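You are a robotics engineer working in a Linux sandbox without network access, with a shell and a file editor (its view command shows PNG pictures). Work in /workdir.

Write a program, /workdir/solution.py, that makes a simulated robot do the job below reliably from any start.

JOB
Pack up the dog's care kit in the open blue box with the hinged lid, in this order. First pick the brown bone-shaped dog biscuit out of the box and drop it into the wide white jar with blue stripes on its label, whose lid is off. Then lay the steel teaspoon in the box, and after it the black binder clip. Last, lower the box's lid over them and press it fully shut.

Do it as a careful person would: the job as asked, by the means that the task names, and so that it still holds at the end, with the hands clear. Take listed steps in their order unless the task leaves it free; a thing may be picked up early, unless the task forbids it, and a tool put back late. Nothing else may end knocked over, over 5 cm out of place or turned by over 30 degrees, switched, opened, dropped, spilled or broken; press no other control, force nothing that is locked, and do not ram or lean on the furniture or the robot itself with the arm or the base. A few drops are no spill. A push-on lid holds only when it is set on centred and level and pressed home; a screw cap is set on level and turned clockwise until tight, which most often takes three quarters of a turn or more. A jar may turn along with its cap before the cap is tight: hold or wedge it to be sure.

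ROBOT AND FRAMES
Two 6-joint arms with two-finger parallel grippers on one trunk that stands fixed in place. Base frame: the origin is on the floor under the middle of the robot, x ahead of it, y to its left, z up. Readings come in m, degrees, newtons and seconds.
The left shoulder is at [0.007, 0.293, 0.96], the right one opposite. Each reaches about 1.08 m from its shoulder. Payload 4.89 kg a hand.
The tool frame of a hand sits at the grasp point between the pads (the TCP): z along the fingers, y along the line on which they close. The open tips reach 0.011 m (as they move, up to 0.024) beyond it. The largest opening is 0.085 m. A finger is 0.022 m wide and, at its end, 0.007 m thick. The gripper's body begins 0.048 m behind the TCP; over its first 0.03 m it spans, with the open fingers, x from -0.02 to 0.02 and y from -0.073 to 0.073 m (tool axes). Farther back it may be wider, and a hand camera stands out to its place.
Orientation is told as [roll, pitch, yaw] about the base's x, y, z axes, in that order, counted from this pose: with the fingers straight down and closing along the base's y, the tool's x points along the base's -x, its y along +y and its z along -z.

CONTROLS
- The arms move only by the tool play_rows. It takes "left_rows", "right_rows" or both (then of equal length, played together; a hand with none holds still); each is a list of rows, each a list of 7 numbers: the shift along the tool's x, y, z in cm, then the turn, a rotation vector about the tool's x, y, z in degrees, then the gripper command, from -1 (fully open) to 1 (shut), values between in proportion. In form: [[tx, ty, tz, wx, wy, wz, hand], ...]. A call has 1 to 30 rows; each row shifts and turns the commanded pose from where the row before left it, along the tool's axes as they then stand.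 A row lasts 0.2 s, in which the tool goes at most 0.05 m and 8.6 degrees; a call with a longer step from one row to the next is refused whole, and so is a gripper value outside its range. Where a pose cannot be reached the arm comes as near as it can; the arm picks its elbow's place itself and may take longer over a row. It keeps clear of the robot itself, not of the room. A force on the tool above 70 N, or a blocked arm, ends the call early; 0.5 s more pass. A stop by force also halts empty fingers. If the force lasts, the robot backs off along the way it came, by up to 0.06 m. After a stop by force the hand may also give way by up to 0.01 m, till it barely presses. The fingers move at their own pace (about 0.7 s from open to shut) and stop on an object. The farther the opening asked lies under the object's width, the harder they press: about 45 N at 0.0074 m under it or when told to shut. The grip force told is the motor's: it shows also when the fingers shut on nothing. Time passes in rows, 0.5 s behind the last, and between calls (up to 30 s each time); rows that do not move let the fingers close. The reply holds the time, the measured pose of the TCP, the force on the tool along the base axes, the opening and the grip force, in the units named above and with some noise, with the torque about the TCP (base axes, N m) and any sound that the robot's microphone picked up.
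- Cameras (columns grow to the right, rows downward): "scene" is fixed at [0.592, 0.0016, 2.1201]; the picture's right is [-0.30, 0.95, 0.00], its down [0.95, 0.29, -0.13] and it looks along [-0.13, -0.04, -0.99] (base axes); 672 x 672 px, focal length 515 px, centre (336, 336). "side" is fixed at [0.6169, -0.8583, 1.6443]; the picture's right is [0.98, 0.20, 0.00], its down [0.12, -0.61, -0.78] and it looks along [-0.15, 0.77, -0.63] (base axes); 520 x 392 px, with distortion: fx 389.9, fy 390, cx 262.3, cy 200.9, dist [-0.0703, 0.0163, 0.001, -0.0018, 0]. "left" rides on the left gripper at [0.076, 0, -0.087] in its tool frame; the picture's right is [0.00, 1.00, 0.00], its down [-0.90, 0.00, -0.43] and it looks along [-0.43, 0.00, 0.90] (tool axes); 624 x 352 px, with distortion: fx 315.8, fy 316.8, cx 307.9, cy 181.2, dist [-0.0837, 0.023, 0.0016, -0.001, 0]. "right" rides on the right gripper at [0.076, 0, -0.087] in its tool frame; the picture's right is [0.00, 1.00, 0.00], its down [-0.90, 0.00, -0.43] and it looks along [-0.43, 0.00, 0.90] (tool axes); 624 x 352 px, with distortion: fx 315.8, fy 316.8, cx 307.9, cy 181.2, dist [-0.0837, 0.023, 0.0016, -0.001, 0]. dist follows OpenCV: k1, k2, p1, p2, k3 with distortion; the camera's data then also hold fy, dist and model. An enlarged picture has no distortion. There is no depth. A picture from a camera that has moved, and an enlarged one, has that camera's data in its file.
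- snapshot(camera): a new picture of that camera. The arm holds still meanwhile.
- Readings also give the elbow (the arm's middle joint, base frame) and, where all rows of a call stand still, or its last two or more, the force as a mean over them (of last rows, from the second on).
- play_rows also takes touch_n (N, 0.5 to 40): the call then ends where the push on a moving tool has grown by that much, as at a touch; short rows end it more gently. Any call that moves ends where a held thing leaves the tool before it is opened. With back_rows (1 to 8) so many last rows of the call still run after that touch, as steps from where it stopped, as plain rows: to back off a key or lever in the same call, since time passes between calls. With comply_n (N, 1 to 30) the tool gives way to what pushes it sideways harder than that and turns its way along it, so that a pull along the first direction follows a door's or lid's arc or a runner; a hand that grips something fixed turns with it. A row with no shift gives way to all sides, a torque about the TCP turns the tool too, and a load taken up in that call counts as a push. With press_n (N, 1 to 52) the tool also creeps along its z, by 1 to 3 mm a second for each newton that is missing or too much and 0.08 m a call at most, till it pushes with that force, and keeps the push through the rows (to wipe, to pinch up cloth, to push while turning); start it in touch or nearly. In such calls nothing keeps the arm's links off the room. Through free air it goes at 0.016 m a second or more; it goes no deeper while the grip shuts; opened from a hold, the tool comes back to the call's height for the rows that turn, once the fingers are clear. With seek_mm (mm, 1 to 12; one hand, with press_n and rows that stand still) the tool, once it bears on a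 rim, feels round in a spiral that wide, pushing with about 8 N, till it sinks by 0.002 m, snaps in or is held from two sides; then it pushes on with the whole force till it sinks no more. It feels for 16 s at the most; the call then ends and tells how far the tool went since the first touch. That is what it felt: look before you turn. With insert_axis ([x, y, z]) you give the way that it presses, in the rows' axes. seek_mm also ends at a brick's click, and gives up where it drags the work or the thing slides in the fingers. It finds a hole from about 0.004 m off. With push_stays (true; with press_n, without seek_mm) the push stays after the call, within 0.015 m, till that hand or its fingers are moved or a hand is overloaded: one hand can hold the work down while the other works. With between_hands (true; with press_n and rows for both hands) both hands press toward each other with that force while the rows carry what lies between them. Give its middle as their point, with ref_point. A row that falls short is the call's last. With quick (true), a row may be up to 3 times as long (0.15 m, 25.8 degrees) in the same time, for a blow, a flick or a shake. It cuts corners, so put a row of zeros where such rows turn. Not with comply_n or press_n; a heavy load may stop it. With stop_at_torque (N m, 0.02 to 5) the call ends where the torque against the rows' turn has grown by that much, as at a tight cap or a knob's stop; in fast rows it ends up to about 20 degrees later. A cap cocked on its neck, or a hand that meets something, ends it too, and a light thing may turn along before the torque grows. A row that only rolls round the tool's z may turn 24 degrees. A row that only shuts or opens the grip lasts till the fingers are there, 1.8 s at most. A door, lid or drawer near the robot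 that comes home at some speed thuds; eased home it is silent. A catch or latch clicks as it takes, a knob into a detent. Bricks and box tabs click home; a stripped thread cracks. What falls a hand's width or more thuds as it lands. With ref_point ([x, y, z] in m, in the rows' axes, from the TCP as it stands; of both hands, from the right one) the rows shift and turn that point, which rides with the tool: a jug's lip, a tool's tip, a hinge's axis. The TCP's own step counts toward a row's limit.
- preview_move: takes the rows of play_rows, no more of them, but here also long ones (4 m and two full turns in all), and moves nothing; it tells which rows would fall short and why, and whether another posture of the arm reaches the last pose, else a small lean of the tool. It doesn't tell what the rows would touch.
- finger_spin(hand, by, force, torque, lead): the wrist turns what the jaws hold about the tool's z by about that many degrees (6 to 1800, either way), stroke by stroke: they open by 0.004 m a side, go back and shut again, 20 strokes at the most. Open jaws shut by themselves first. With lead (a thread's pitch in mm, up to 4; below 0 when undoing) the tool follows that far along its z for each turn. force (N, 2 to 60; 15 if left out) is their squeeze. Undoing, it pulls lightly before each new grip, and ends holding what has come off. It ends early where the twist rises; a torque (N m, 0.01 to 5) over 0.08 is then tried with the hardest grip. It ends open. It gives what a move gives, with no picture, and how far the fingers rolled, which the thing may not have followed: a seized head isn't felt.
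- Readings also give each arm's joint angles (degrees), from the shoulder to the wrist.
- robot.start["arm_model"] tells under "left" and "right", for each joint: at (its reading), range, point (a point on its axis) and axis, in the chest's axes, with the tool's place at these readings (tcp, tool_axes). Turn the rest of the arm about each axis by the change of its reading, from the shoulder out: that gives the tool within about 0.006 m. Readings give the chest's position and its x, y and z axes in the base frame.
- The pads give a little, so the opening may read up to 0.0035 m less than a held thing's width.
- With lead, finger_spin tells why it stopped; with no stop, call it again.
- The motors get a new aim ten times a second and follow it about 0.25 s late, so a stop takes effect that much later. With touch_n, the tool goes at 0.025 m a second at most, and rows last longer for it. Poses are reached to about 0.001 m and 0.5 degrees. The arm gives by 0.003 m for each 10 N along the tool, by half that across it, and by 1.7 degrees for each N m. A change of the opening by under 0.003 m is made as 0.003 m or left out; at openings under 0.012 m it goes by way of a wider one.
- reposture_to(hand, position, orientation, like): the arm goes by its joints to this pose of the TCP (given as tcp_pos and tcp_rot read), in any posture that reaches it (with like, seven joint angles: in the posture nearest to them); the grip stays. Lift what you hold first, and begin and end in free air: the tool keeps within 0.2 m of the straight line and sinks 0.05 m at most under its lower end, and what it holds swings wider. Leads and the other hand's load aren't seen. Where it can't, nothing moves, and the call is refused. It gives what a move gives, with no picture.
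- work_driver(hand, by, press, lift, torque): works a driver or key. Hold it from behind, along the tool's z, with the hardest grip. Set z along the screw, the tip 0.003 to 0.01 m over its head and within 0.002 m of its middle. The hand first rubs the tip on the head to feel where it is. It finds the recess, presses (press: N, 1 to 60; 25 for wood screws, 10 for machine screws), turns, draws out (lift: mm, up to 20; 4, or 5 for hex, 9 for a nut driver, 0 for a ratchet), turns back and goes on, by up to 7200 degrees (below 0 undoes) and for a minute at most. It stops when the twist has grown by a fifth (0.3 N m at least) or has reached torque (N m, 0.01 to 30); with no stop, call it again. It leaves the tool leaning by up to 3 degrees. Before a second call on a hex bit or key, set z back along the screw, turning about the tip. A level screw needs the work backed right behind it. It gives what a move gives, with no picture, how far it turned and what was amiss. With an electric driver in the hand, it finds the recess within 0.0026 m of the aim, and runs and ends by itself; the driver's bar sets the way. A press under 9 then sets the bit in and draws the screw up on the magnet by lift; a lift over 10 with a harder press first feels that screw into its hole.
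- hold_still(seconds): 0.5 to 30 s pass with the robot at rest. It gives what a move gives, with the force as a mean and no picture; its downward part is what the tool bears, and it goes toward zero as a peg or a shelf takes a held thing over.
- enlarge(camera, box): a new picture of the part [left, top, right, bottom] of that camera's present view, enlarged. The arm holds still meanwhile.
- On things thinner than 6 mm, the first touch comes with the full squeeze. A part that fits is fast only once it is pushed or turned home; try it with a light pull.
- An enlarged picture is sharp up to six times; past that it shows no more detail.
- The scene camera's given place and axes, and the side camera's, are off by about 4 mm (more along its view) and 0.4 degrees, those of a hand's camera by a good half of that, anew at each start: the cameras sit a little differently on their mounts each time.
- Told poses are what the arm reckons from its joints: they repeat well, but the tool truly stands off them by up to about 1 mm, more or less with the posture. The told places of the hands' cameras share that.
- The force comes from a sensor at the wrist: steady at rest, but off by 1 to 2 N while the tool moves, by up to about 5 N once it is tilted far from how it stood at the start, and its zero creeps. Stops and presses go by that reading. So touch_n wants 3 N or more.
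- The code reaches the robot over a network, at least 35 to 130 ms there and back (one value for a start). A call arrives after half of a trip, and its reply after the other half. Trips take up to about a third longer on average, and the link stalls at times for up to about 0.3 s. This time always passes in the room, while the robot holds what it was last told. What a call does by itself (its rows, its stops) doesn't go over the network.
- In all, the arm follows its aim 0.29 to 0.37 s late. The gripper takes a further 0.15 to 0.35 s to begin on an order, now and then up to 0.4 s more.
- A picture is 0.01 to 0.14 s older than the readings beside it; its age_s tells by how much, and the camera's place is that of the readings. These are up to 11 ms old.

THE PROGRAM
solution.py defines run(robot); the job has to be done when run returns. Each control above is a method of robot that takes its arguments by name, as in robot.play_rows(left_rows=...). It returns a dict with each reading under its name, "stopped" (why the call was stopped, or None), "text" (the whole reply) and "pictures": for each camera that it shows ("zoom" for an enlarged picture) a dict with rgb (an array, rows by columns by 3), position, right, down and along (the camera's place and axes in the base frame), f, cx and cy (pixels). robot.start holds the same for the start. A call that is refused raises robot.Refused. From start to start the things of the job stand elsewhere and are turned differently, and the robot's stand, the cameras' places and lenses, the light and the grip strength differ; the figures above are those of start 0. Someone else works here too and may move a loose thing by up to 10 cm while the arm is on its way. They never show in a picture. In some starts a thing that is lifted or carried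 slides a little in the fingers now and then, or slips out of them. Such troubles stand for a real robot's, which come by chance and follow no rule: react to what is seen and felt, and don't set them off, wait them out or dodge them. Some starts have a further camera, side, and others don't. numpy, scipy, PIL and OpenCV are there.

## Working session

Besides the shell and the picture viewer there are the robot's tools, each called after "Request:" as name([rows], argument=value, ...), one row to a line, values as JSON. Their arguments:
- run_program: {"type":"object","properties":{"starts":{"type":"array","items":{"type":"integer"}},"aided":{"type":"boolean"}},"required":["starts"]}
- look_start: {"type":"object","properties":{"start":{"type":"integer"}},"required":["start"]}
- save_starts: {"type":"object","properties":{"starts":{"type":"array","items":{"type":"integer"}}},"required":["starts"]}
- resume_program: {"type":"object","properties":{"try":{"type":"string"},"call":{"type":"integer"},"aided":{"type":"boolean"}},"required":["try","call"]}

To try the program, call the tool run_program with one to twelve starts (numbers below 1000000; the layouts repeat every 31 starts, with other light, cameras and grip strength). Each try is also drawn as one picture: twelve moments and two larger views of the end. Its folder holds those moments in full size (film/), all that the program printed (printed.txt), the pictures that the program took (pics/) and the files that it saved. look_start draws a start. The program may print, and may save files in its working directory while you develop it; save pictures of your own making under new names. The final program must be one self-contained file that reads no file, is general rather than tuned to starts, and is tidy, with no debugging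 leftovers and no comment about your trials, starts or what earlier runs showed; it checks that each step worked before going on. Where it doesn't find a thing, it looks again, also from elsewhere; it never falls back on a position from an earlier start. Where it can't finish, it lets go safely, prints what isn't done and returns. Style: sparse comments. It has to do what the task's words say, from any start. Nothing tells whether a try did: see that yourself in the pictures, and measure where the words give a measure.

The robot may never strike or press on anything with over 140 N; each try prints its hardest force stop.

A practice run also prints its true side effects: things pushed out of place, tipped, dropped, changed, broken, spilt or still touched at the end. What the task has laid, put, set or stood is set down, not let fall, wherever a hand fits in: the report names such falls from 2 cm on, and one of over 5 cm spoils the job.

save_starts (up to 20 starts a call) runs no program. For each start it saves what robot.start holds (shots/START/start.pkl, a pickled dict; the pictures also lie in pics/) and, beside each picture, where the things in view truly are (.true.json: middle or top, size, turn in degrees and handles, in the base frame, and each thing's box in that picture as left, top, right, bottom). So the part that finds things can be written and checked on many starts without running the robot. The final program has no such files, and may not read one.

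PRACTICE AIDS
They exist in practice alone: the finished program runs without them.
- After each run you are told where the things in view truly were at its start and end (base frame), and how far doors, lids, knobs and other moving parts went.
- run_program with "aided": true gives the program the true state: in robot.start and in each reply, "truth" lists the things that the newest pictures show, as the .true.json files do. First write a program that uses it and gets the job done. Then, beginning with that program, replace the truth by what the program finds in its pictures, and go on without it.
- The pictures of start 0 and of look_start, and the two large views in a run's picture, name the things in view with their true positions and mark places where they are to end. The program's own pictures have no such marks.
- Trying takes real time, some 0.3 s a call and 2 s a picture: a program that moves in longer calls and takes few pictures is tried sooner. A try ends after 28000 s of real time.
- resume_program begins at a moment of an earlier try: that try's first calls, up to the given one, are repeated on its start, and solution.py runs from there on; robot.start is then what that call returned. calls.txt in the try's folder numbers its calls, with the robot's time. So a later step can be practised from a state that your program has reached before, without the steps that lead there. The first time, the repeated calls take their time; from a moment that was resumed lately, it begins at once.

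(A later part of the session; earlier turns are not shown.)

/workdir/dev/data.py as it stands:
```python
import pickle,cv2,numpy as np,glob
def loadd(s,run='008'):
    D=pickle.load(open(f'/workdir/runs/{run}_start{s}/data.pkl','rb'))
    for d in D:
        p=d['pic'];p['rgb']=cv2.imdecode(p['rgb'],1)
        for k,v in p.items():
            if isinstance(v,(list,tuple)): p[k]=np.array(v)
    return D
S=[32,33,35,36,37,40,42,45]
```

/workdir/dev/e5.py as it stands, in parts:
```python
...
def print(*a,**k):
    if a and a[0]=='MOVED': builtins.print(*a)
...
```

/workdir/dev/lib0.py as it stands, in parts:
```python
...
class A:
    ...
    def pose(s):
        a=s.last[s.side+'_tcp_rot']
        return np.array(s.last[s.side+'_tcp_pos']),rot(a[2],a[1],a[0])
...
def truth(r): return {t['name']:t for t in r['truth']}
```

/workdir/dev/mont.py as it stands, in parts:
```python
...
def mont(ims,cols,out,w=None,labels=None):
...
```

View /tmp/a.png

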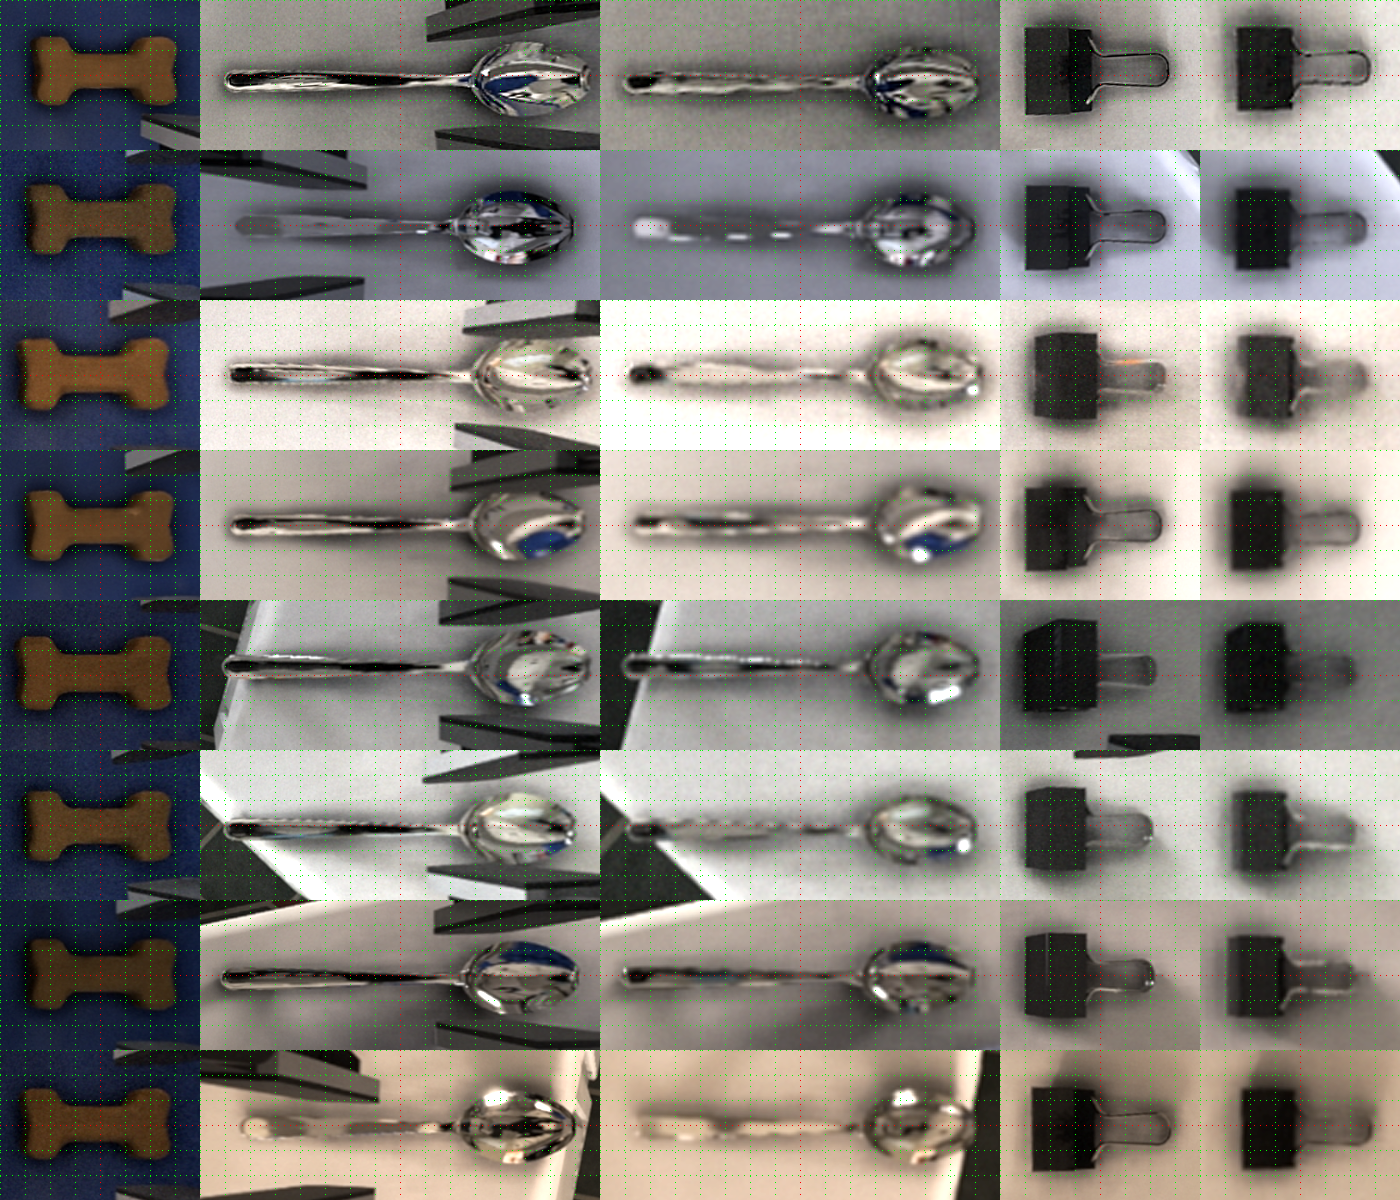

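```bash
cd /workdir; mkdir -p src; cat > src/a_geom.py <<'E'
"""Packs the dog's care kit: biscuit into the jar, spoon and clip into the box, lid shut.

Lengths are in metres and angles in degrees. A spot is (x, y, yaw) on a level surface. A hand pose is
(x, y, z, lean about x, lean about y, yaw), with the fingers straight down at zero lean.
"""
from dataclasses import dataclass
from itertools import product
from typing import Callable

import cv2
import numpy as np
from scipy import ndimage
from scipy.optimize import minimize
from scipy.spatial.transform import Rotation

DOWN = np.diag([-1.0, 1.0, -1.0])
SIDES = {"left": 1, "right": -1}
FULL_OPENING = 0.085


class Trouble(Exception):
    """A step went wrong and may be tried again."""


def wrap(angle, period=360):
    return (angle + period / 2) % period - period / 2


def heading(yaw):
    return np.array([np.cos(np.radians(yaw)), np.sin(np.radians(yaw))])


def spin(*vector):
    return Rotation.from_rotvec(vector, degrees=True).as_matrix()


def axes_of(pose):
    return spin(pose[3], pose[4], 0) @ spin(0, 0, pose[5]) @ DOWN


def pose_of(position, axes):
    along = axes[:, 2]
    pivot = np.cross([0, 0, -1], along)
    lean = pivot / np.sinc(np.arccos(np.clip(-along[2], -1, 1)) / np.pi) * 180 / np.pi
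    level = spin(*lean).T @ axes @ DOWN
    return np.array([*position, lean[0], lean[1], np.degrees(np.arctan2(level[1, 0], level[0, 0]))])


def raised(pose, by):
    return pose + [0, 0, by, 0, 0, 0]


def tip_reach(opening):
    """How far the finger tips stand beyond the TCP; they swing on an arc."""
    return np.sqrt(0.0575 ** 2 - (opening / 2 - 0.0057) ** 2) - 0.033


def finger_blocks(opening):
    """One finger as blocks: x from, x to, outer y, z from, z to in the tool frame."""
    tip, pad = tip_reach(opening), opening / 2
    return [(-0.011, 0.011, pad + 0.007, tip - 0.012, tip),
            (-0.011, 0.011, pad + 0.013, tip - 0.030, tip - 0.012),
            (-0.014, 0.014, pad + 0.018, tip - 0.040, tip - 0.030),
            (-0.020, 0.020, pad + 0.031, tip - 0.062, tip - 0.040),
            (-0.020, 0.020, 0.063 + 0.12 * opening, -0.078, tip - 0.062)]
E
cat > src/b_view.py <<'E'


class View:
    """A picture with its camera, balanced so that the counter is grey."""

    def __init__(self, picture, white=None):
        rgb = np.asarray(picture["rgb"], np.float32) + 4
        if white is None:
            white = np.median((rgb / rgb.mean(2, keepdims=True)).reshape(-1, 3), 0)
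        self.white, self.rgb = white, rgb / white
        self.origin = np.array(picture["position"])
        self.axes = np.array([picture["right"], picture["down"], picture["along"]])
        self.focal = np.array([picture["f"], picture.get("fy", picture["f"])])
        self.centre = np.array([picture["cx"], picture["cy"]]) - 0.5
        self.lens = picture.get("dist", np.zeros(5))
        self.clear = np.ones(rgb.shape[:2], np.float32)

    def project(self, points):
        local = (points - self.origin) @ self.axes.T
        depth = np.maximum(local[..., 2], 0.01)
        x, y = local[..., 0] / depth, local[..., 1] / depth
        k1, k2, p1, p2, k3 = self.lens
        r = np.minimum(x * x + y * y, 2.5)
        gain = 1 + r * (k1 + r * (k2 + r * k3))
        x, y = np.clip(x, -9, 9), np.clip(y, -9, 9)
        bent = np.stack([x * gain + 2 * p1 * x * y + p2 * (r + 2 * x * x),
                         y * gain + 2 * p2 * x * y + p1 * (r + 2 * y * y)], -1)
        return (bent * self.focal + self.centre).astype(np.float32)

    def sample(self, image, points):
        return cv2.remap(image, self.project(points), None, cv2.INTER_LINEAR)

    def silhouette(self, solids):
        mask = np.zeros(self.clear.shape, np.uint8)
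        for points in solids:
            cv2.fillConvexPoly(mask, np.int32(cv2.convexHull(self.project(points)) * 16), 255, cv2.LINE_AA, 4)
        return mask / np.float32(255)

    def blank(self, solids, margin=4):
        self.clear *= cv2.dilate(self.silhouette(solids), np.ones((2 * margin + 1,) * 2)) == 0

    def blank_fingers(self, pose, opening):
        corners = [np.array(list(product((x0, x1), (side * opening / 2, side * y), (z0, z1))))
                   for x0, x1, y, z0, z1 in finger_blocks(opening) for side in (1, -1)]
        self.blank([c @ axes_of(pose).T + pose[:3] for c in corners], 6)

    def plan(self, centre, half, z, step):
        """The picture as a map of the plane at height z: colours, where they are valid, and the points."""
        xs, ys = (c + np.arange(-h, h + step / 2, step) for c, h in zip(centre, np.broadcast_to(half, 2)))
        points = np.stack(np.broadcast_arrays(xs[:, None], ys[None], z), -1)
        pixel = np.linalg.norm(self.origin - [*centre[:2], z]) / self.focal[0]
        rgb = cv2.GaussianBlur(self.rgb, (0, 0), max(0.5, 0.4 * step / pixel))
        valid = self.sample(self.clear, points) > 0.99
        nearest = ndimage.distance_transform_edt(~valid, return_distances=False, return_indices=True)
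        return np.maximum(self.sample(rgb, points)[tuple(nearest)], 1), valid, points

    def blue(self):
        red, green, blue = cv2.split(cv2.GaussianBlur(self.rgb, (0, 0), 0.7))
        return ((blue - red) / (blue + red) > 0.24) & (blue > 1.25 * green)
E
cat > src/c_box.py <<'E'


def rounded(half_x, half_y, radius, z):
    arcs = [(np.array([half_x, half_y]) - radius) * np.sign(heading(start + 45)) + radius * heading(start + a)
            for start in (0, 90, 180, 270) for a in (0, 22, 45, 68, 90)]
    return np.c_[arcs, np.full(len(arcs), z)]


@dataclass
class Box:
    """The box's frame has its origin on the counter under its middle and x toward the hinge."""
    x: float
    y: float
    z: float
    yaw: float
    angle: float

    FLOOR, RIM, TOP = 0.004, 0.043, 0.0735
    HINGE = np.array([0.071, 0, 0.044])
    LIP = 0.147
    BASE = np.r_[rounded(0.069, 0.105, 0.02, RIM), rounded(0.064, 0.100, 0.02, 0.008),
                 rounded(0.058, 0.094, 0.016, 0)]
    LID = np.r_[rounded(0.069, 0.105, 0.02, 0.045), rounded(0.067, 0.103, 0.02, TOP - 0.008),
                rounded(0.060, 0.096, 0.016, TOP)]

    def place(self, points):
        return points @ spin(0, 0, self.yaw).T + [self.x, self.y, self.z]

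    def local(self, xy):
        return (np.asarray(xy)[..., :2] - [self.x, self.y]) @ spin(0, 0, self.yaw)[:2, :2]

    def swung(self, points):
        return self.place((points - self.HINGE) @ spin(0, self.angle, 0).T + self.HINGE)

    def solids(self):
        return [self.place(self.BASE), self.swung(self.LID)]


def fit_box(views, box, free):
    """Moves the named fields of the box till its silhouette covers the blue; gives it and the overlap."""
    scales = np.array([dict(x=0.01, y=0.01, z=0.01, yaw=4, angle=8)[name] for name in free])
    start = np.array([getattr(box, name) for name in free])
    targets = []
    for view in views:
        near = cv2.dilate(view.silhouette(box.solids()), np.ones((81, 81))) * view.clear
        targets.append((view, near, np.float32(ndimage.binary_fill_holes(view.blue())) * near))

    def build(steps):
        return Box(**{**vars(box), **dict(zip(free, start + steps * scales))})

    def mismatch(steps):
        solids, common, total = build(steps).solids(), 0, 1
        for view, near, blue in targets:
            shape = view.silhouette(solids) * near
            common += np.vdot(shape, blue)
            total += shape.sum() + blue.sum()
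        return -common / (total - common)

    steps = np.zeros(len(free))
    for size in (1.5, 0.4):
        simplex = steps + size * np.r_[np.zeros((1, len(free))), np.eye(len(free))]
        best = minimize(mismatch, steps, method="Nelder-Mead",
                        options=dict(initial_simplex=simplex, xatol=0.02, fatol=1e-4, maxfev=250))
        steps = best.x
    return build(steps), -best.fun
E
cat src/a_geom.py src/b_view.py src/c_box.py > src/sol.py
cat > /tmp/t1.py <<'E'
import sys,time;sys.path[:0]=['dev','src']
from data import *;from mont import mont
from sol import *
def views(s):
    D=loadd(s);W={};out={}
    for d in D:
        v=View(d['pic'],W.get(d['cam']));W[d['cam']]=v.white
        if d['pose']: v.blank_fingers(pose_of(*d['pose']),d['opening'])
        v.truth=d['truth'];out[d['tag']+('_'+d['cam'] if d['tag']=='park' else '')]=v
    return out
if __name__=='__main__':
  ims=[]
  for s in S:
    V=views(s);t=V['biscuit0'].truth['lunch box']['centre']
    for keys,free in [(['park_left','park_right'],'x y z yaw angle'),(['park_scene'],'x y yaw angle'),(['biscuit0'],'x y z yaw angle'),(['biscuit0'],'x y yaw angle'),(['biscuit1'],'x y yaw')]:
        t0=time.time()
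        b,q=fit_box([V[k] for k in keys],Box(t[0]+0.015,t[1]-0.015,0.915+(0.02 if 'z' in free.split() else 0),3,100 if 'angle' in free else 105),free.split())
        print(s,keys,'%.1f %.1f %.1f yaw %.1f ang %.1f q %.3f t %.1f'%((b.x-t[0])*1e3,(b.y-t[1])*1e3,(b.z-.915)*1e3,b.yaw,b.angle,q,time.time()-t0))
        if s in (33,36,37) and keys[0]!='park_scene' and (keys[0]!='biscuit0' or 'z' in free):
            for k in keys:
                v=V[k];im=np.clip(v.rgb[...,::-1]*1.3,0,255).astype(np.uint8).copy()
                for m,c in[(v.silhouette(b.solids())>.5,(0,255,0)),(v.blue(),(0,0,255)),(v.clear>0,(0,255,255))]:
                    cv2.drawContours(im,cv2.findContours(np.uint8(m),cv2.RETR_LIST,cv2.CHAIN_APPROX_NONE)[0],-1,c,1)
                ims.append(im)
  mont(ims,3,'/tmp/a.png')
E
python3 /tmp/t1.py
```

```text
32 ['park_left', 'park_right'] 5.2 -3.2 -3.1 yaw -0.1 ang 102.6 q 0.943 t 0.4
32 ['park_scene'] 0.1 -11.0 0.0 yaw 0.3 ang 102.7 q 0.964 t 0.3
32 ['biscuit0'] 4.0 -0.3 -8.9 yaw -0.1 ang 112.2 q 0.969 t 0.2
32 ['biscuit0'] 3.5 1.7 0.0 yaw -0.1 ang 101.7 q 0.948 t 0.1
32 ['biscuit1'] 0.3 2.8 0.0 yaw -3.5 ang 105.0 q 0.939 t 0.1
33 ['park_left', 'park_right'] 4.5 -5.0 -1.8 yaw -0.8 ang 101.6 q 0.969 t 0.3
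33 ['park_scene'] -0.4 0.8 0.0 yaw 0.1 ang 101.6 q 0.955 t 0.2
33 ['biscuit0'] 2.1 -2.5 -4.6 yaw -0.3 ang 115.4 q 0.963 t 0.2
33 ['biscuit0'] 1.7 -2.0 0.0 yaw -0.3 ang 106.5 q 0.958 t 0.1
33 ['biscuit1'] -1.1 -0.9 0.0 yaw -1.3 ang 105.0 q 0.959 t 0.1
35 ['park_left', 'park_right'] 1.0 -2.1 -0.6 yaw -0.4 ang 102.2 q 0.965 t 0.3
35 ['park_scene'] 6.2 4.1 0.0 yaw -0.5 ang 101.4 q 0.952 t 0.2
35 ['biscuit0'] -2.3 0.4 -3.9 yaw 0.0 ang 112.8 q 0.969 t 0.2
35 ['biscuit0'] -2.6 -0.3 0.0 yaw 0.1 ang 106.9 q 0.962 t 0.1
35 ['biscuit1'] -3.4 1.3 0.0 yaw -0.2 ang 105.0 q 0.978 t 0.1
36 ['park_left', 'park_right'] 2.7 -2.2 0.1 yaw 0.3 ang 101.0 q 0.958 t 0.3
36 ['park_scene'] 6.1 4.0 0.0 yaw -0.0 ang 102.6 q 0.966 t 0.2
36 ['biscuit0'] 1.0 0.3 -5.7 yaw 0.1 ang 113.7 q 0.969 t 0.2
36 ['biscuit0'] 0.8 -0.9 0.0 yaw 0.3 ang 104.7 q 0.959 t 0.1
36 ['biscuit1'] -30.1 3.2 0.0 yaw -5.1 ang 105.0 q 0.943 t 0.1
37 ['park_left', 'park_right'] -3.5 -3.4 3.9 yaw -0.4 ang 102.2 q 0.970 t 0.4
37 ['park_scene'] 0.6 2.2 0.0 yaw 0.1 ang 102.9 q 0.964 t 0.3
37 ['biscuit0'] -4.4 -0.8 2.7 yaw -0.1 ang 110.2 q 0.966 t 0.2
37 ['biscuit0'] -4.5 -0.4 0.0 yaw -0.1 ang 114.4 q 0.964 t 0.1
37 ['biscuit1'] -11.8 -1.1 0.0 yaw 6.1 ang 105.0 q 0.953 t 0.1
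40 ['park_left', 'park_right'] 3.7 0.9 -7.9 yaw -0.2 ang 102.7 q 0.954 t 0.3
40 ['park_scene'] 5.3 4.6 0.0 yaw -0.5 ang 100.9 q 0.957 t 0.2
40 ['biscuit0'] 0.6 0.6 -6.0 yaw 0.3 ang 111.3 q 0.968 t 0.2
40 ['biscuit0'] 0.3 -0.9 0.0 yaw 0.1 ang 104.4 q 0.957 t 0.1
40 ['biscuit1'] -2.7 2.5 0.0 yaw -1.9 ang 105.0 q 0.966 t 0.2
42 ['park_left', 'park_right'] 4.4 -1.8 -4.8 yaw -0.0 ang 103.4 q 0.969 t 0.3
42 ['park_scene'] 4.6 -7.1 0.0 yaw -0.0 ang 101.6 q 0.959 t 0.2
42 ['biscuit0'] 2.0 -1.2 -4.4 yaw 0.1 ang 114.9 q 0.966 t 0.1
42 ['biscuit0'] 1.6 -1.7 0.0 yaw 0.4 ang 107.1 q 0.960 t 0.1
42 ['biscuit1'] -28.4 1.5 0.0 yaw -3.7 ang 105.0 q 0.935 t 0.1
45 ['park_left', 'park_right'] 1.2 -2.6 -4.1 yaw -0.0 ang 102.0 q 0.973 t 0.3
45 ['park_scene'] 5.1 3.8 0.0 yaw -0.1 ang 100.7 q 0.950 t 0.3
45 ['biscuit0'] -0.9 -1.0 -4.0 yaw 0.2 ang 112.3 q 0.969 t 0.2
45 ['biscuit0'] -1.2 -1.0 0.0 yaw 0.1 ang 106.4 q 0.963 t 0.1
45 ['biscuit1'] -2.9 1.1 0.0 yaw -0.5 ang 105.0 q 0.974 t 0.1
```

View /tmp/a.png

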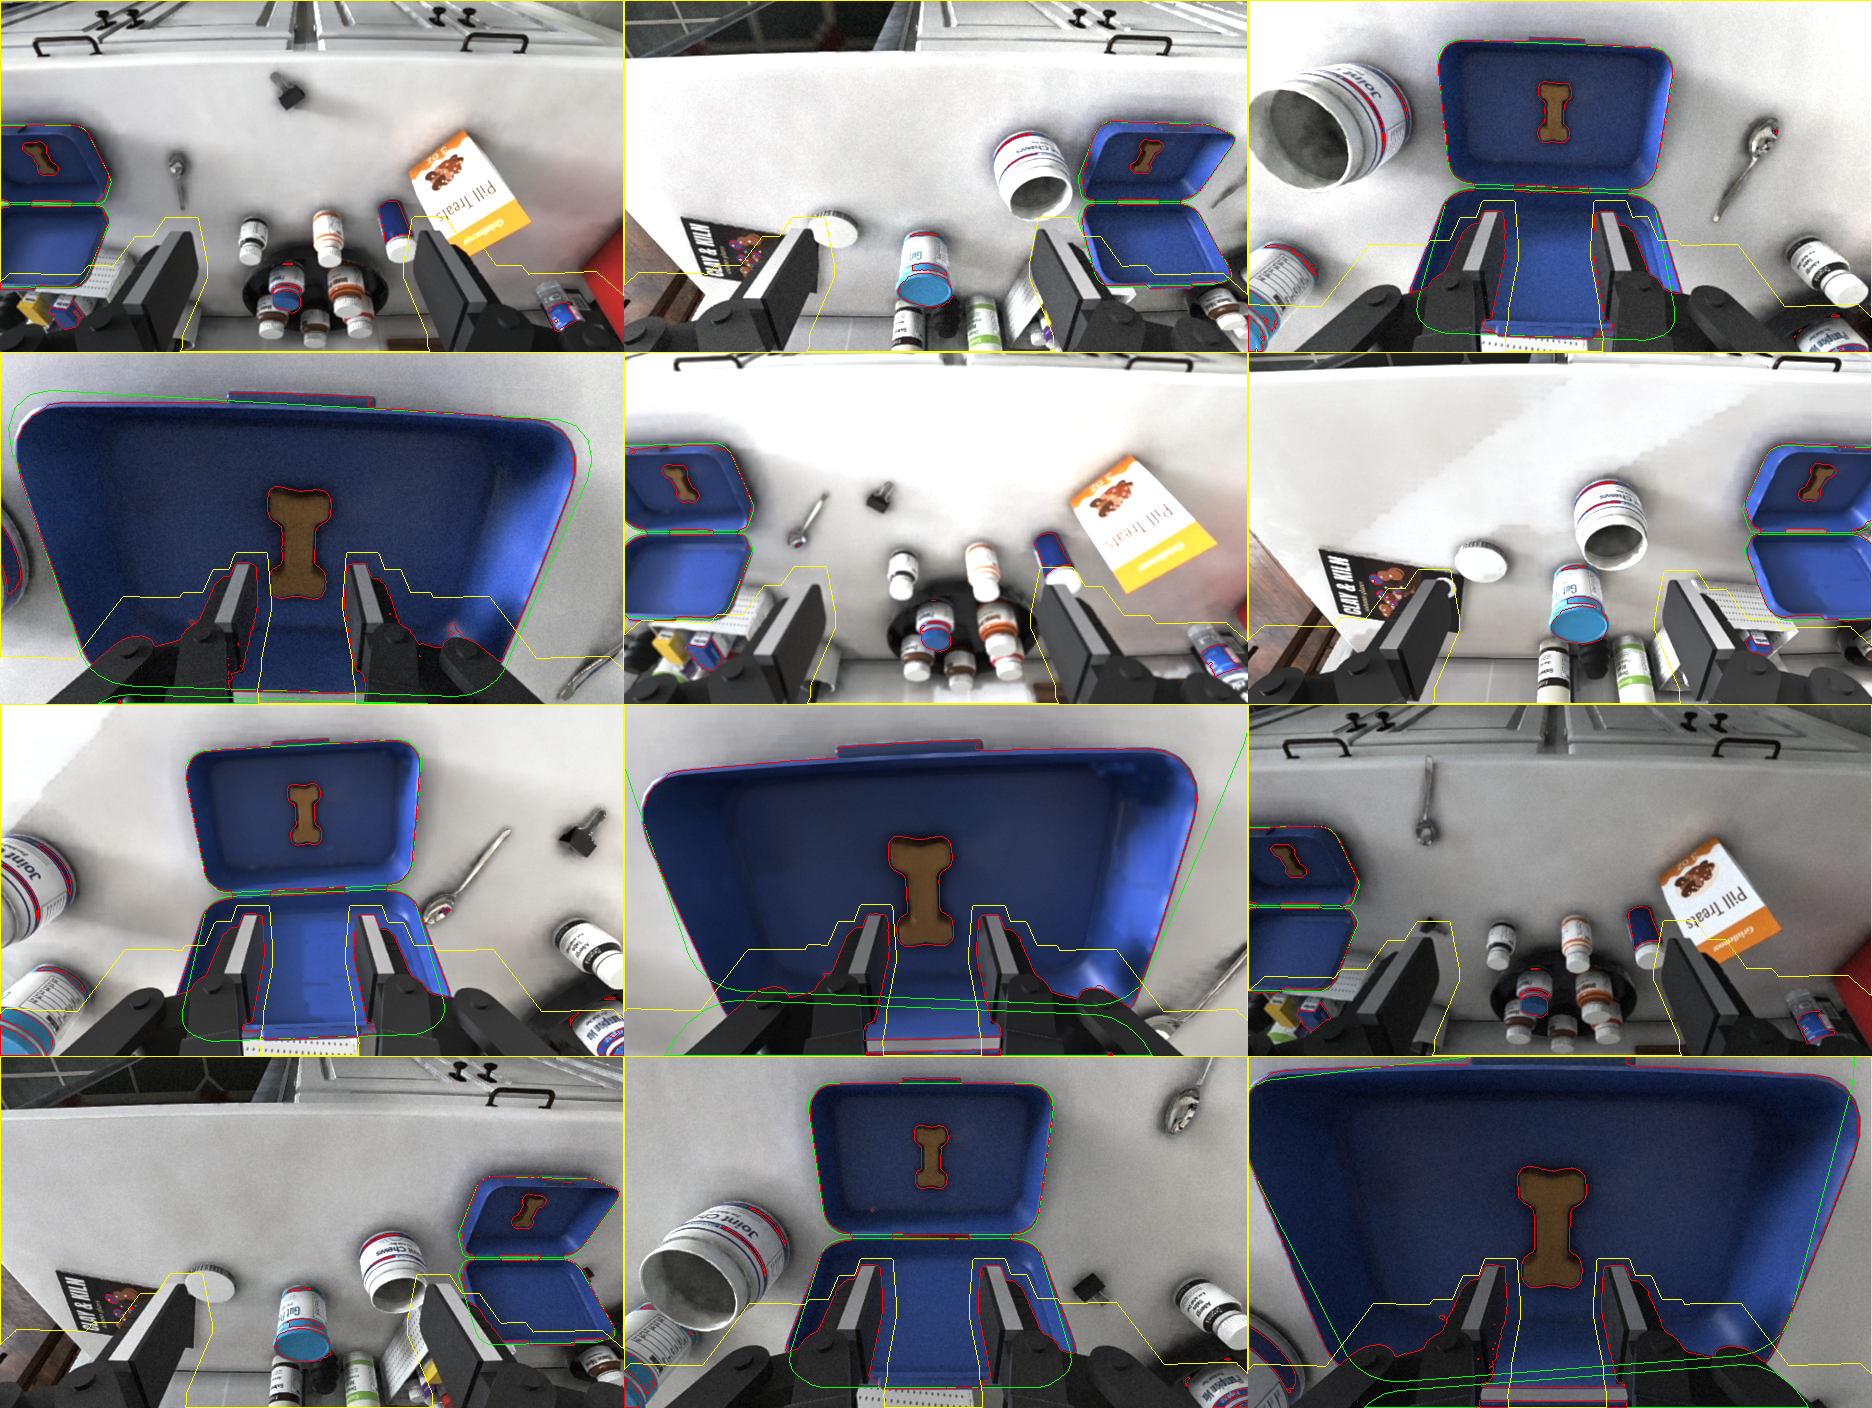

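```bash
cd /workdir; cat > /tmp/t2.py <<'E'
import sys,time;sys.path[:0]=['dev','src','/tmp']
from t1 import *
T=[]
for s in S:
    V=views(s);t=V['biscuit0'].truth['lunch box']['centre']
    for k in ['park_left','park_right','biscuit0','biscuit1','jar0','spoon0']:
        v=V[k];b=Box(t[0],t[1],.915,0,105)
        near=cv2.dilate(v.silhouette(b.solids()),np.ones((41,41)))*v.clear
        blue=np.float32(ndimage.binary_fill_holes(v.blue()))*near
        if blue.sum()>5000: T.append([v,b,near,blue,np.zeros(3)])
def solids(q,b):
    B=np.r_[rounded(q[0],q[1],q[2],q[3]),rounded(q[4],q[5],q[2],0.006)]
    L=np.r_[rounded(q[0],q[1],q[2],0.045),rounded(q[6],q[7],q[2],q[8])]
    tab=np.array(list(product((-q[9],-.065),(-.03,.03),(q[10]-.004,q[10]))))
    return [b.place(B),b.swung(L),b.place(tab)]
def one(q,v,b,near,blue,d):
    sh=v.silhouette([x+d for x in solids(q,b)])*near;c=np.vdot(sh,blue);return 1-c/(sh.sum()+blue.sum()-c)
q=np.array([.069,.105,.02,.043,.062,.098,.064,.1,.07,.078,.035])
for it in range(3):
    r=minimize(lambda x:np.mean([one(q+x*.003,*t) for t in T]),np.zeros(len(q)),method='Powell',options=dict(xtol=.05,ftol=1e-3,maxfev=500));q=q+r.x*.003
    print(np.round(q,4),r.fun,flush=True)
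    for t in T:
        r=minimize(lambda x:one(q,*t[:4],np.r_[x*.002,0]),t[4][:2]/.002,method='Powell',options=dict(xtol=.05,ftol=1e-3));t[4]=np.r_[r.x*.002,0]
E
time python3 /tmp/t2.py
```

```text
[0.071  0.1033 0.0279 0.042  0.0619 0.0995 0.0647 0.0973 0.0704 0.0712
 0.0342] 0.045703746
[0.071  0.1033 0.0279 0.042  0.0619 0.0992 0.0647 0.0973 0.0704 0.0727
 0.0383] 0.0260361
[0.071  0.1034 0.0279 0.042  0.0619 0.0992 0.0647 0.0973 0.0704 0.0727
 0.0383] 0.025728105
real	1m56.759s
user	1m56.486s
sys	0m0.378s
```

```bash
cd /workdir; cat > /tmp/a.py <<'E'
import sys;sys.path[:0]=['dev','src','/tmp']
from t1 import *
from common import loadpic
ims=[]
def grid(v,c,z,half=(0.09,0.12),res=0.0004):
    rgb,valid,P=v.plan(c[:2],half,z,res)
    im=np.clip(rgb[...,::-1]*1.8,0,255).astype(np.uint8).copy()
    for k in range(0,im.shape[0],25): im[k,::5]=(0,255,0) if k%125!=100 else (0,0,255)
    for k in range(0,im.shape[1],25): im[::5,k]=(0,255,0) if k%125!=50 else (0,0,255)
    return im
for s in [33,45,35]:
    V=views(s);t=V['biscuit0'].truth['lunch box']['centre']
    ims+=[grid(V['biscuit0'],t,0.958),grid(V['biscuit1'],t,0.958),grid(V['biscuit0'],t,0.919)]
mont(ims,3,'/tmp/a.png')
E
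python3 /tmp/a.py
```

```text
(no output)
```

View /tmp/a.png

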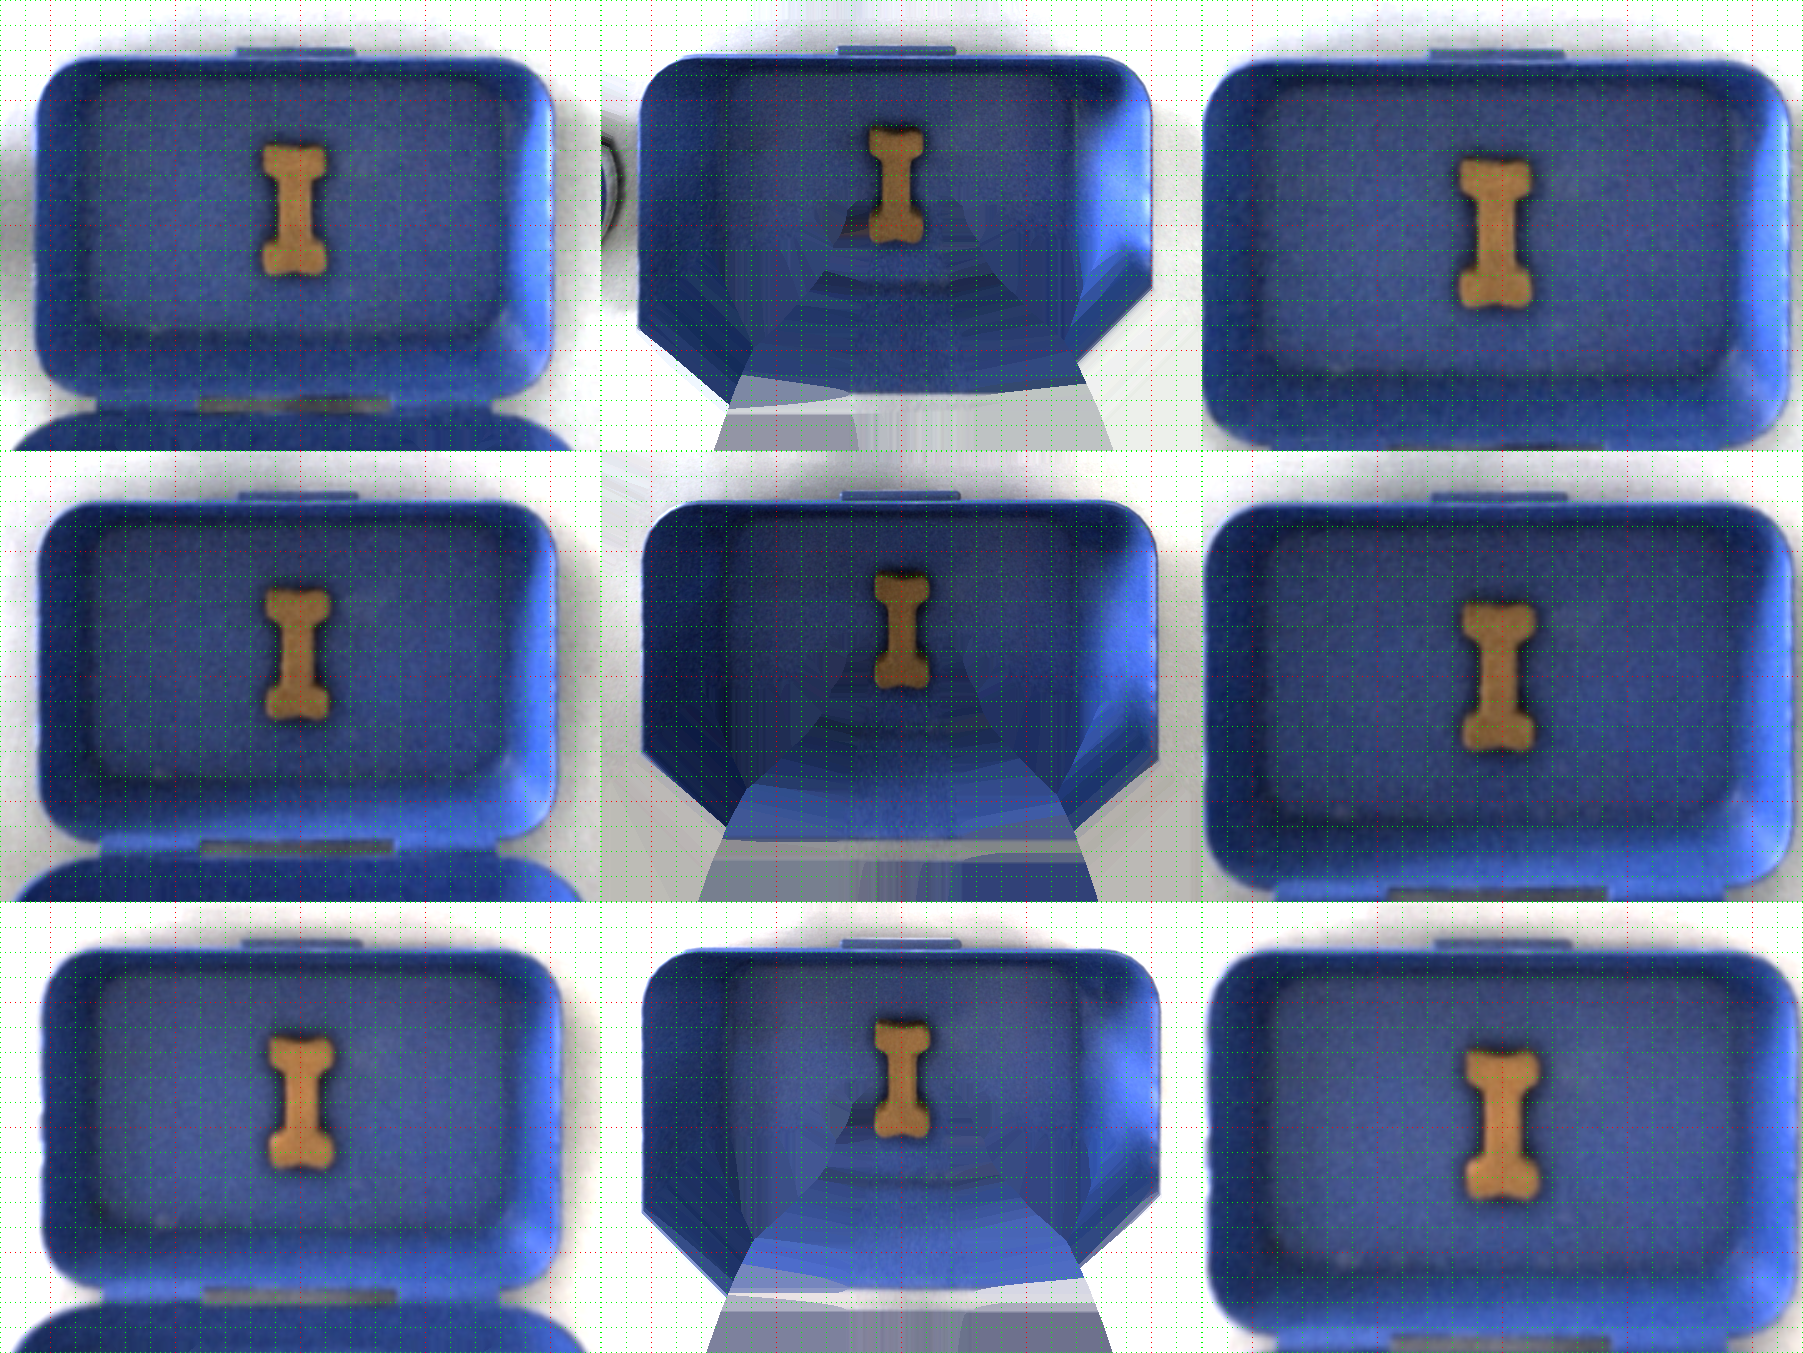

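```bash
cd /workdir; python3 - <<'E'
import re
s=open('src/c_box.py').read()
s=s[:s.index('    BASE =')]+'''    BASE = np.r_[rounded(0.068, 0.1035, 0.023, RIM), rounded(0.062, 0.097, 0.02, 0.004)]
    LID = np.r_[rounded(0.068, 0.1035, 0.023, 0.045), rounded(0.063, 0.097, 0.02, 0.07)]
'''+s[s.index('\n    def place'):]
s=s.replace('''        near = cv2.dilate(view.silhouette(box.solids()), np.ones((81, 81))) * view.clear
        targets.append((view, near, np.float32(ndimage.binary_fill_holes(view.blue())) * near))
''','''        patches, _ = ndimage.label(view.blue())
        touched = np.unique(patches[view.silhouette(box.solids()) > 0.5])
        targets.append((view, ndimage.binary_fill_holes(np.isin(patches, touched[touched > 0])) * view.clear))
''').replace('for view, near, blue in','for view, blue in').replace('view.silhouette(solids) * near','view.silhouette(solids) * view.clear')
open('src/c_box.py','w').write(s)
E
cat > src/d_things.py <<'E'


def brownness(rgb, step):
    return np.clip(((rgb[..., 0] - rgb[..., 2]) / (rgb[..., 0] + rgb[..., 2]) - 0.05) / 0.15, 0, 1)


def darkness(rgb, step):
    level = np.log(rgb[..., 2])
    small = cv2.resize(np.uint8(level * 40), None, fx=step / 0.003, fy=step / 0.003, interpolation=cv2.INTER_AREA)
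    ground = cv2.resize(cv2.medianBlur(small, 25), level.shape[::-1]) / 40
    return np.clip((ground - level - 0.05) / 0.85, 0, 1)


def glitter(rgb, step):
    level = np.log(rgb.mean(2) + 8)
    detail = ndimage.gaussian_filter(level, 0.0007 / step) - ndimage.gaussian_filter(level, 0.002 / step)
    return np.tanh(ndimage.gaussian_filter(np.maximum(np.abs(detail) - 0.004, 0), 0.0014 / step) / 0.016)


def bar(a, b, start, end, half):
    """Signed distance from a rectangle that lies along the a axis."""
    along, across = np.maximum(start - a, a - end), np.abs(b) - half
    return np.hypot(np.maximum(along, 0), np.maximum(across, 0)) + np.minimum(np.maximum(along, across), 0)


def biscuit_shape(a, b):
    return [(np.minimum(bar(np.abs(a), b, 0.013, 0.029, 0.0135), bar(a, b, -0.028, 0.028, 0.008)), 1)]


def spoon_shape(a, b):
    return [(bar(a, b, -0.070, 0.03, 0.0055), 0.9), (0.018 * (np.hypot((a - 0.048) / 0.024, b / 0.017) - 1), 0.9)]


def clip_shape(a, b):
    return [(bar(a, b, -0.012, 0.012, 0.0165), 1), (bar(a, b, 0.012, 0.041, 0.007), 0.35)]


@dataclass(frozen=True)
class Thing:
    """A small thing; its yaw points to the spoon's bowl or the clip's wire handles."""
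    name: str
    evidence: Callable
    shape: Callable
    extent: tuple       # from and to along its length, half width, height
    grips: tuple        # offset along its length, turn of the hand against it, width between the pads
    least_score: float
    brittle: bool = False


BISCUIT = Thing("biscuit", brownness, biscuit_shape, (-0.029, 0.029, 0.014, 0.012),
                ((0, 0, 0.028), (0, 90, 0.058)), 0.45, brittle=True)
SPOON = Thing("spoon", glitter, spoon_shape, (-0.07, 0.07, 0.015, 0.014),
              ((-0.008, 0, 0.007), (0.006, 0, 0.006), (-0.022, 0, 0.008), (-0.036, 0, 0.008)), 0.35)
CLIP = Thing("clip", darkness, clip_shape, (-0.012, 0.041, 0.016, 0.017), ((0, 0, 0.032),), 0.5)


def match(view, thing, centre, half, z, step, yaws, allowed=None):
    """The best fit of the thing's outline to a map of the view: score (1 is perfect) and spot."""
    reach = max(np.abs(thing.extent[:2])) + 0.018
    rgb, valid, points = view.plan(centre, np.add(half, reach), z, step)
    seen = np.float32(valid)
    evidence = np.float32(thing.evidence(rgb, step)) * seen
    wanted = np.all(np.abs(points[..., :2] - centre[:2]) <= half, -1)
    if allowed:
        wanted &= allowed(points[..., :2])
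    best = (0.0, None)
    if not (wanted.any() and valid.any()):
        return best
    x, y = np.mgrid[-int(reach / step):int(reach / step) + 1, -int(reach / step):int(reach / step) + 1] * step
    for yaw in yaws:
        c, s = heading(yaw)
        parts = thing.shape(c * x + s * y, c * y - s * x)
        model = np.float32(np.max([level * np.clip(0.5 - d / 0.002, 0, 1) for d, level in parts], 0))
        window = np.float32(np.min([d for d, _ in parts], 0) < 0.01)
        gain, cost, visible = (cv2.filter2D(image, -1, kernel, borderType=cv2.BORDER_CONSTANT)
                               for image, kernel in ((evidence, model), (evidence ** 2, window), (seen, model ** 2)))
        score = (2 * gain - cost) / np.maximum(visible, 0.7 * np.sum(model ** 2)) * wanted
        peak = np.unravel_index(score.argmax(), score.shape)
        if score[peak] > best[0]:
            best = (float(score[peak]), np.array([*points[peak][:2], yaw]))
    return best


def locate(view, thing, centre, half, z, allowed=None):
    score, spot = match(view, thing, centre, half, z, 0.002, range(-180, 180, 6), allowed)
    if spot is None:
        return score, spot
    return match(view, thing, spot, 0.006, z, 0.001, spot[2] + np.arange(-7.5, 8, 1.5))


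JAR_HEIGHT, JAR_RADIUS, JAR_MOUTH = 0.103, 0.052, 0.042


def locate_jar(view, centre, half, counter, allowed=None):
    """The jar's mouth shows as a bright ring round a darker inside: score and spot."""
    step = 0.0015
    rgb, valid, points = view.plan(centre, np.add(half, 0.06), counter + JAR_HEIGHT, step)
    level = np.log(rgb.mean(2))
    total, count = np.zeros((2, *level.shape), np.float32)

    def shifted(image, offset):
        return cv2.warpAffine(image, np.array([[1, 0, -offset[1] / step], [0, 1, -offset[0] / step]]), level.shape[::-1])

    for angle in range(0, 360, 6):
        rim, inner, deep = (radius * heading(angle) for radius in (0.0435, 0.038, 0.02))
        seen = shifted(np.float32(valid), rim) * shifted(np.float32(valid), inner) > 0.99
        edge, depth = (shifted(level, rim) - shifted(level, at) for at in (inner, deep))
        total += seen * np.clip(np.minimum(edge / 0.4, depth / 0.4), -0.5, 1)
        count += seen
    score = total / np.maximum(count, 36) * np.all(np.abs(points[..., :2] - centre[:2]) <= half, -1)
    if allowed:
        score *= allowed(points[..., :2])
    score = cv2.GaussianBlur(score, (0, 0), 1)
    peak = np.unravel_index(score.argmax(), score.shape)
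    return float(score[peak]), np.array([*points[peak][:2], 0])
E
cat src/[a-d]_*.py > src/sol.py
python3 /tmp/t1.py | cut -c1-110 | sort -k2,2 -s | head -40
cat > /tmp/t3.py <<'E'
import sys,time;sys.path[:0]=['dev','src','/tmp']
from t1 import *
def tspot(T,th):
    t=T[{'biscuit':'dog biscuit','spoon':'teaspoon','clip':'bag clip'}[th.name]]
    if th is CLIP: return np.r_[np.array(t['centre'][:2])-0.0145*heading(t['yaw']+90),t['yaw']+90]
    return np.r_[t['centre'][:2],t['yaw']]
if __name__=='__main__':
 for th,keys in [(BISCUIT,['park_right','park_scene','biscuit0','biscuit1']),(SPOON,['park_left','park_scene','spoon0','spoon1']),(CLIP,['park_left','park_scene','clip0','clip1']),(None,['park_right','park_scene','jar0','jar1'])]:
  for s in S:
    V=views(s);out=''
    for k in keys:
        v=V[k];b=v.truth['lunch box']['centre'];t0=time.time()
        c,h=(np.array([b[0]+0.06,0]),np.array([0.2,0.65]))
        if th:
            t=tspot(v.truth,th);z=0.922+0.004*(th is BISCUIT)
            if k[-1]=='1': c,h=t[:2],0.11
            sc,p=locate(v,th,c,h,z);dt=time.time()-t0
            s2,p2=locate(v,th,c,h,z,lambda P:np.linalg.norm(P-t[:2],axis=-1)>(0.12 if th is SPOON else 0.06))
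        else:
            t=np.r_[v.truth['chew jar']['centre'][:2],0]
            if k[-1]=='1': c,h=t[:2],0.11
            sc,p=locate_jar(v,c,h,0.915);dt=time.time()-t0
            s2,p2=locate_jar(v,c,h,0.915,lambda P:np.linalg.norm(P-t[:2],axis=-1)>0.05)
        if p is None: out+=' | none';continue
        e=(p[:2]-t[:2])@spin(0,0,t[2])[:2,:2]*1e3
        out+=' | %.2f/%.2f %4.0f %4.0f %4.0f'%(sc,s2,*e,wrap(p[2]-t[2],180 if th is BISCUIT else 360))
    print(th and th.name,s,out,'%.1f'%dt)
E
python3 /tmp/t3.py
```

```text
32 ['biscuit0'] 2.7 -0.5 -4.3 yaw -0.0 ang 110.4 q 0.969 t 0.2
32 ['biscuit0'] 2.4 -0.2 0.0 yaw -0.3 ang 105.3 q 0.962 t 0.2
33 ['biscuit0'] 0.8 -2.4 0.1 yaw -0.3 ang 111.2 q 0.967 t 0.2
33 ['biscuit0'] 0.9 -2.5 0.0 yaw -0.2 ang 110.9 q 0.967 t 0.1
35 ['biscuit0'] -3.4 0.3 0.4 yaw 0.0 ang 110.9 q 0.969 t 0.2
35 ['biscuit0'] -3.3 0.5 0.0 yaw 0.1 ang 111.5 q 0.969 t 0.1
36 ['biscuit0'] -0.1 0.3 -0.3 yaw 0.1 ang 109.3 q 0.969 t 0.2
36 ['biscuit0'] -0.1 0.2 0.0 yaw 0.3 ang 109.2 q 0.969 t 0.2
37 ['biscuit0'] -5.4 -0.6 5.8 yaw -0.1 ang 109.2 q 0.969 t 0.2
37 ['biscuit0'] -5.4 -0.3 0.0 yaw -0.1 ang 115.0 q 0.946 t 0.1
40 ['biscuit0'] -0.4 0.7 -1.4 yaw 0.2 ang 108.5 q 0.967 t 0.2
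40 ['biscuit0'] -0.9 0.8 0.0 yaw 0.3 ang 108.7 q 0.966 t 0.1
42 ['biscuit0'] 0.8 -1.1 0.1 yaw 0.2 ang 112.8 q 0.968 t 0.2
42 ['biscuit0'] 0.8 -1.2 0.0 yaw 0.2 ang 112.4 q 0.968 t 0.1
45 ['biscuit0'] -2.1 -1.1 0.4 yaw 0.3 ang 110.3 q 0.968 t 0.2
45 ['biscuit0'] -2.1 -0.8 0.0 yaw 0.2 ang 109.9 q 0.968 t 0.1
32 ['biscuit1'] 2.1 2.4 0.0 yaw -0.2 ang 105.0 q 0.927 t 0.1
33 ['biscuit1'] -0.8 -2.1 0.0 yaw -0.1 ang 105.0 q 0.953 t 0.1
35 ['biscuit1'] -4.2 -0.2 0.0 yaw -0.2 ang 105.0 q 0.965 t 0.1
36 ['biscuit1'] -1.1 -0.7 0.0 yaw 0.2 ang 105.0 q 0.957 t 0.1
37 ['biscuit1'] -7.7 -1.8 0.0 yaw -0.0 ang 105.0 q 0.925 t 0.1
40 ['biscuit1'] -1.8 -1.1 0.0 yaw 0.1 ang 105.0 q 0.958 t 0.1
42 ['biscuit1'] -0.9 0.1 0.0 yaw 0.0 ang 105.0 q 0.960 t 0.1
45 ['biscuit1'] -3.3 -0.7 0.0 yaw 0.1 ang 105.0 q 0.961 t 0.1
32 ['park_left', 'park_right'] 3.9 -1.8 -2.8 yaw -0.1 ang 103.7 q 0.953 t 0.4
33 ['park_left', 'park_right'] 4.1 -4.5 -1.0 yaw 0.2 ang 103.3 q 0.974 t 0.5
35 ['park_left', 'park_right'] 0.7 -1.1 -0.8 yaw 0.1 ang 103.2 q 0.968 t 0.3
36 ['park_left', 'park_right'] 2.3 -1.9 -0.9 yaw 0.5 ang 104.2 q 0.959 t 0.3
37 ['park_left', 'park_right'] -3.6 -2.6 4.2 yaw 0.2 ang 103.1 q 0.974 t 0.4
40 ['park_left', 'park_right'] 3.4 1.2 -6.9 yaw 0.3 ang 104.0 q 0.954 t 0.3
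42 ['park_left', 'park_right'] 3.0 -2.2 -3.7 yaw -0.1 ang 104.5 q 0.975 t 0.3
45 ['park_left', 'park_right'] 0.8 -1.8 -3.7 yaw 0.4 ang 102.8 q 0.976 t 0.3
32 ['park_scene'] -1.0 -11.6 0.0 yaw 0.3 ang 104.3 q 0.975 t 0.3
33 ['park_scene'] -1.5 1.3 0.0 yaw 0.1 ang 103.1 q 0.971 t 0.3
35 ['park_scene'] 5.2 2.9 0.0 yaw -0.3 ang 103.1 q 0.969 t 0.3
36 ['park_scene'] 5.0 4.7 0.0 yaw 0.0 ang 104.2 q 0.977 t 0.3
37 ['park_scene'] -0.6 2.6 0.0 yaw -0.0 ang 104.6 q 0.975 t 0.2
40 ['park_scene'] 3.9 4.0 0.0 yaw -0.2 ang 102.8 q 0.972 t 0.3
42 ['park_scene'] 3.2 -8.2 0.0 yaw -0.1 ang 103.1 q 0.973 t 0.2
45 ['park_scene'] 3.3 3.1 0.0 yaw -0.2 ang 102.5 q 0.972 t 0.3Traceback (most recent call last):
  File "/tmp/t3.py", line 12, in <module>
    v=V[k];b=v.truth['lunch box']['centre'];t0=time.time()
             ~~~~~~~~~~~~~~~~~~~~^^^^^^^^^^
KeyError: 'centre'
```

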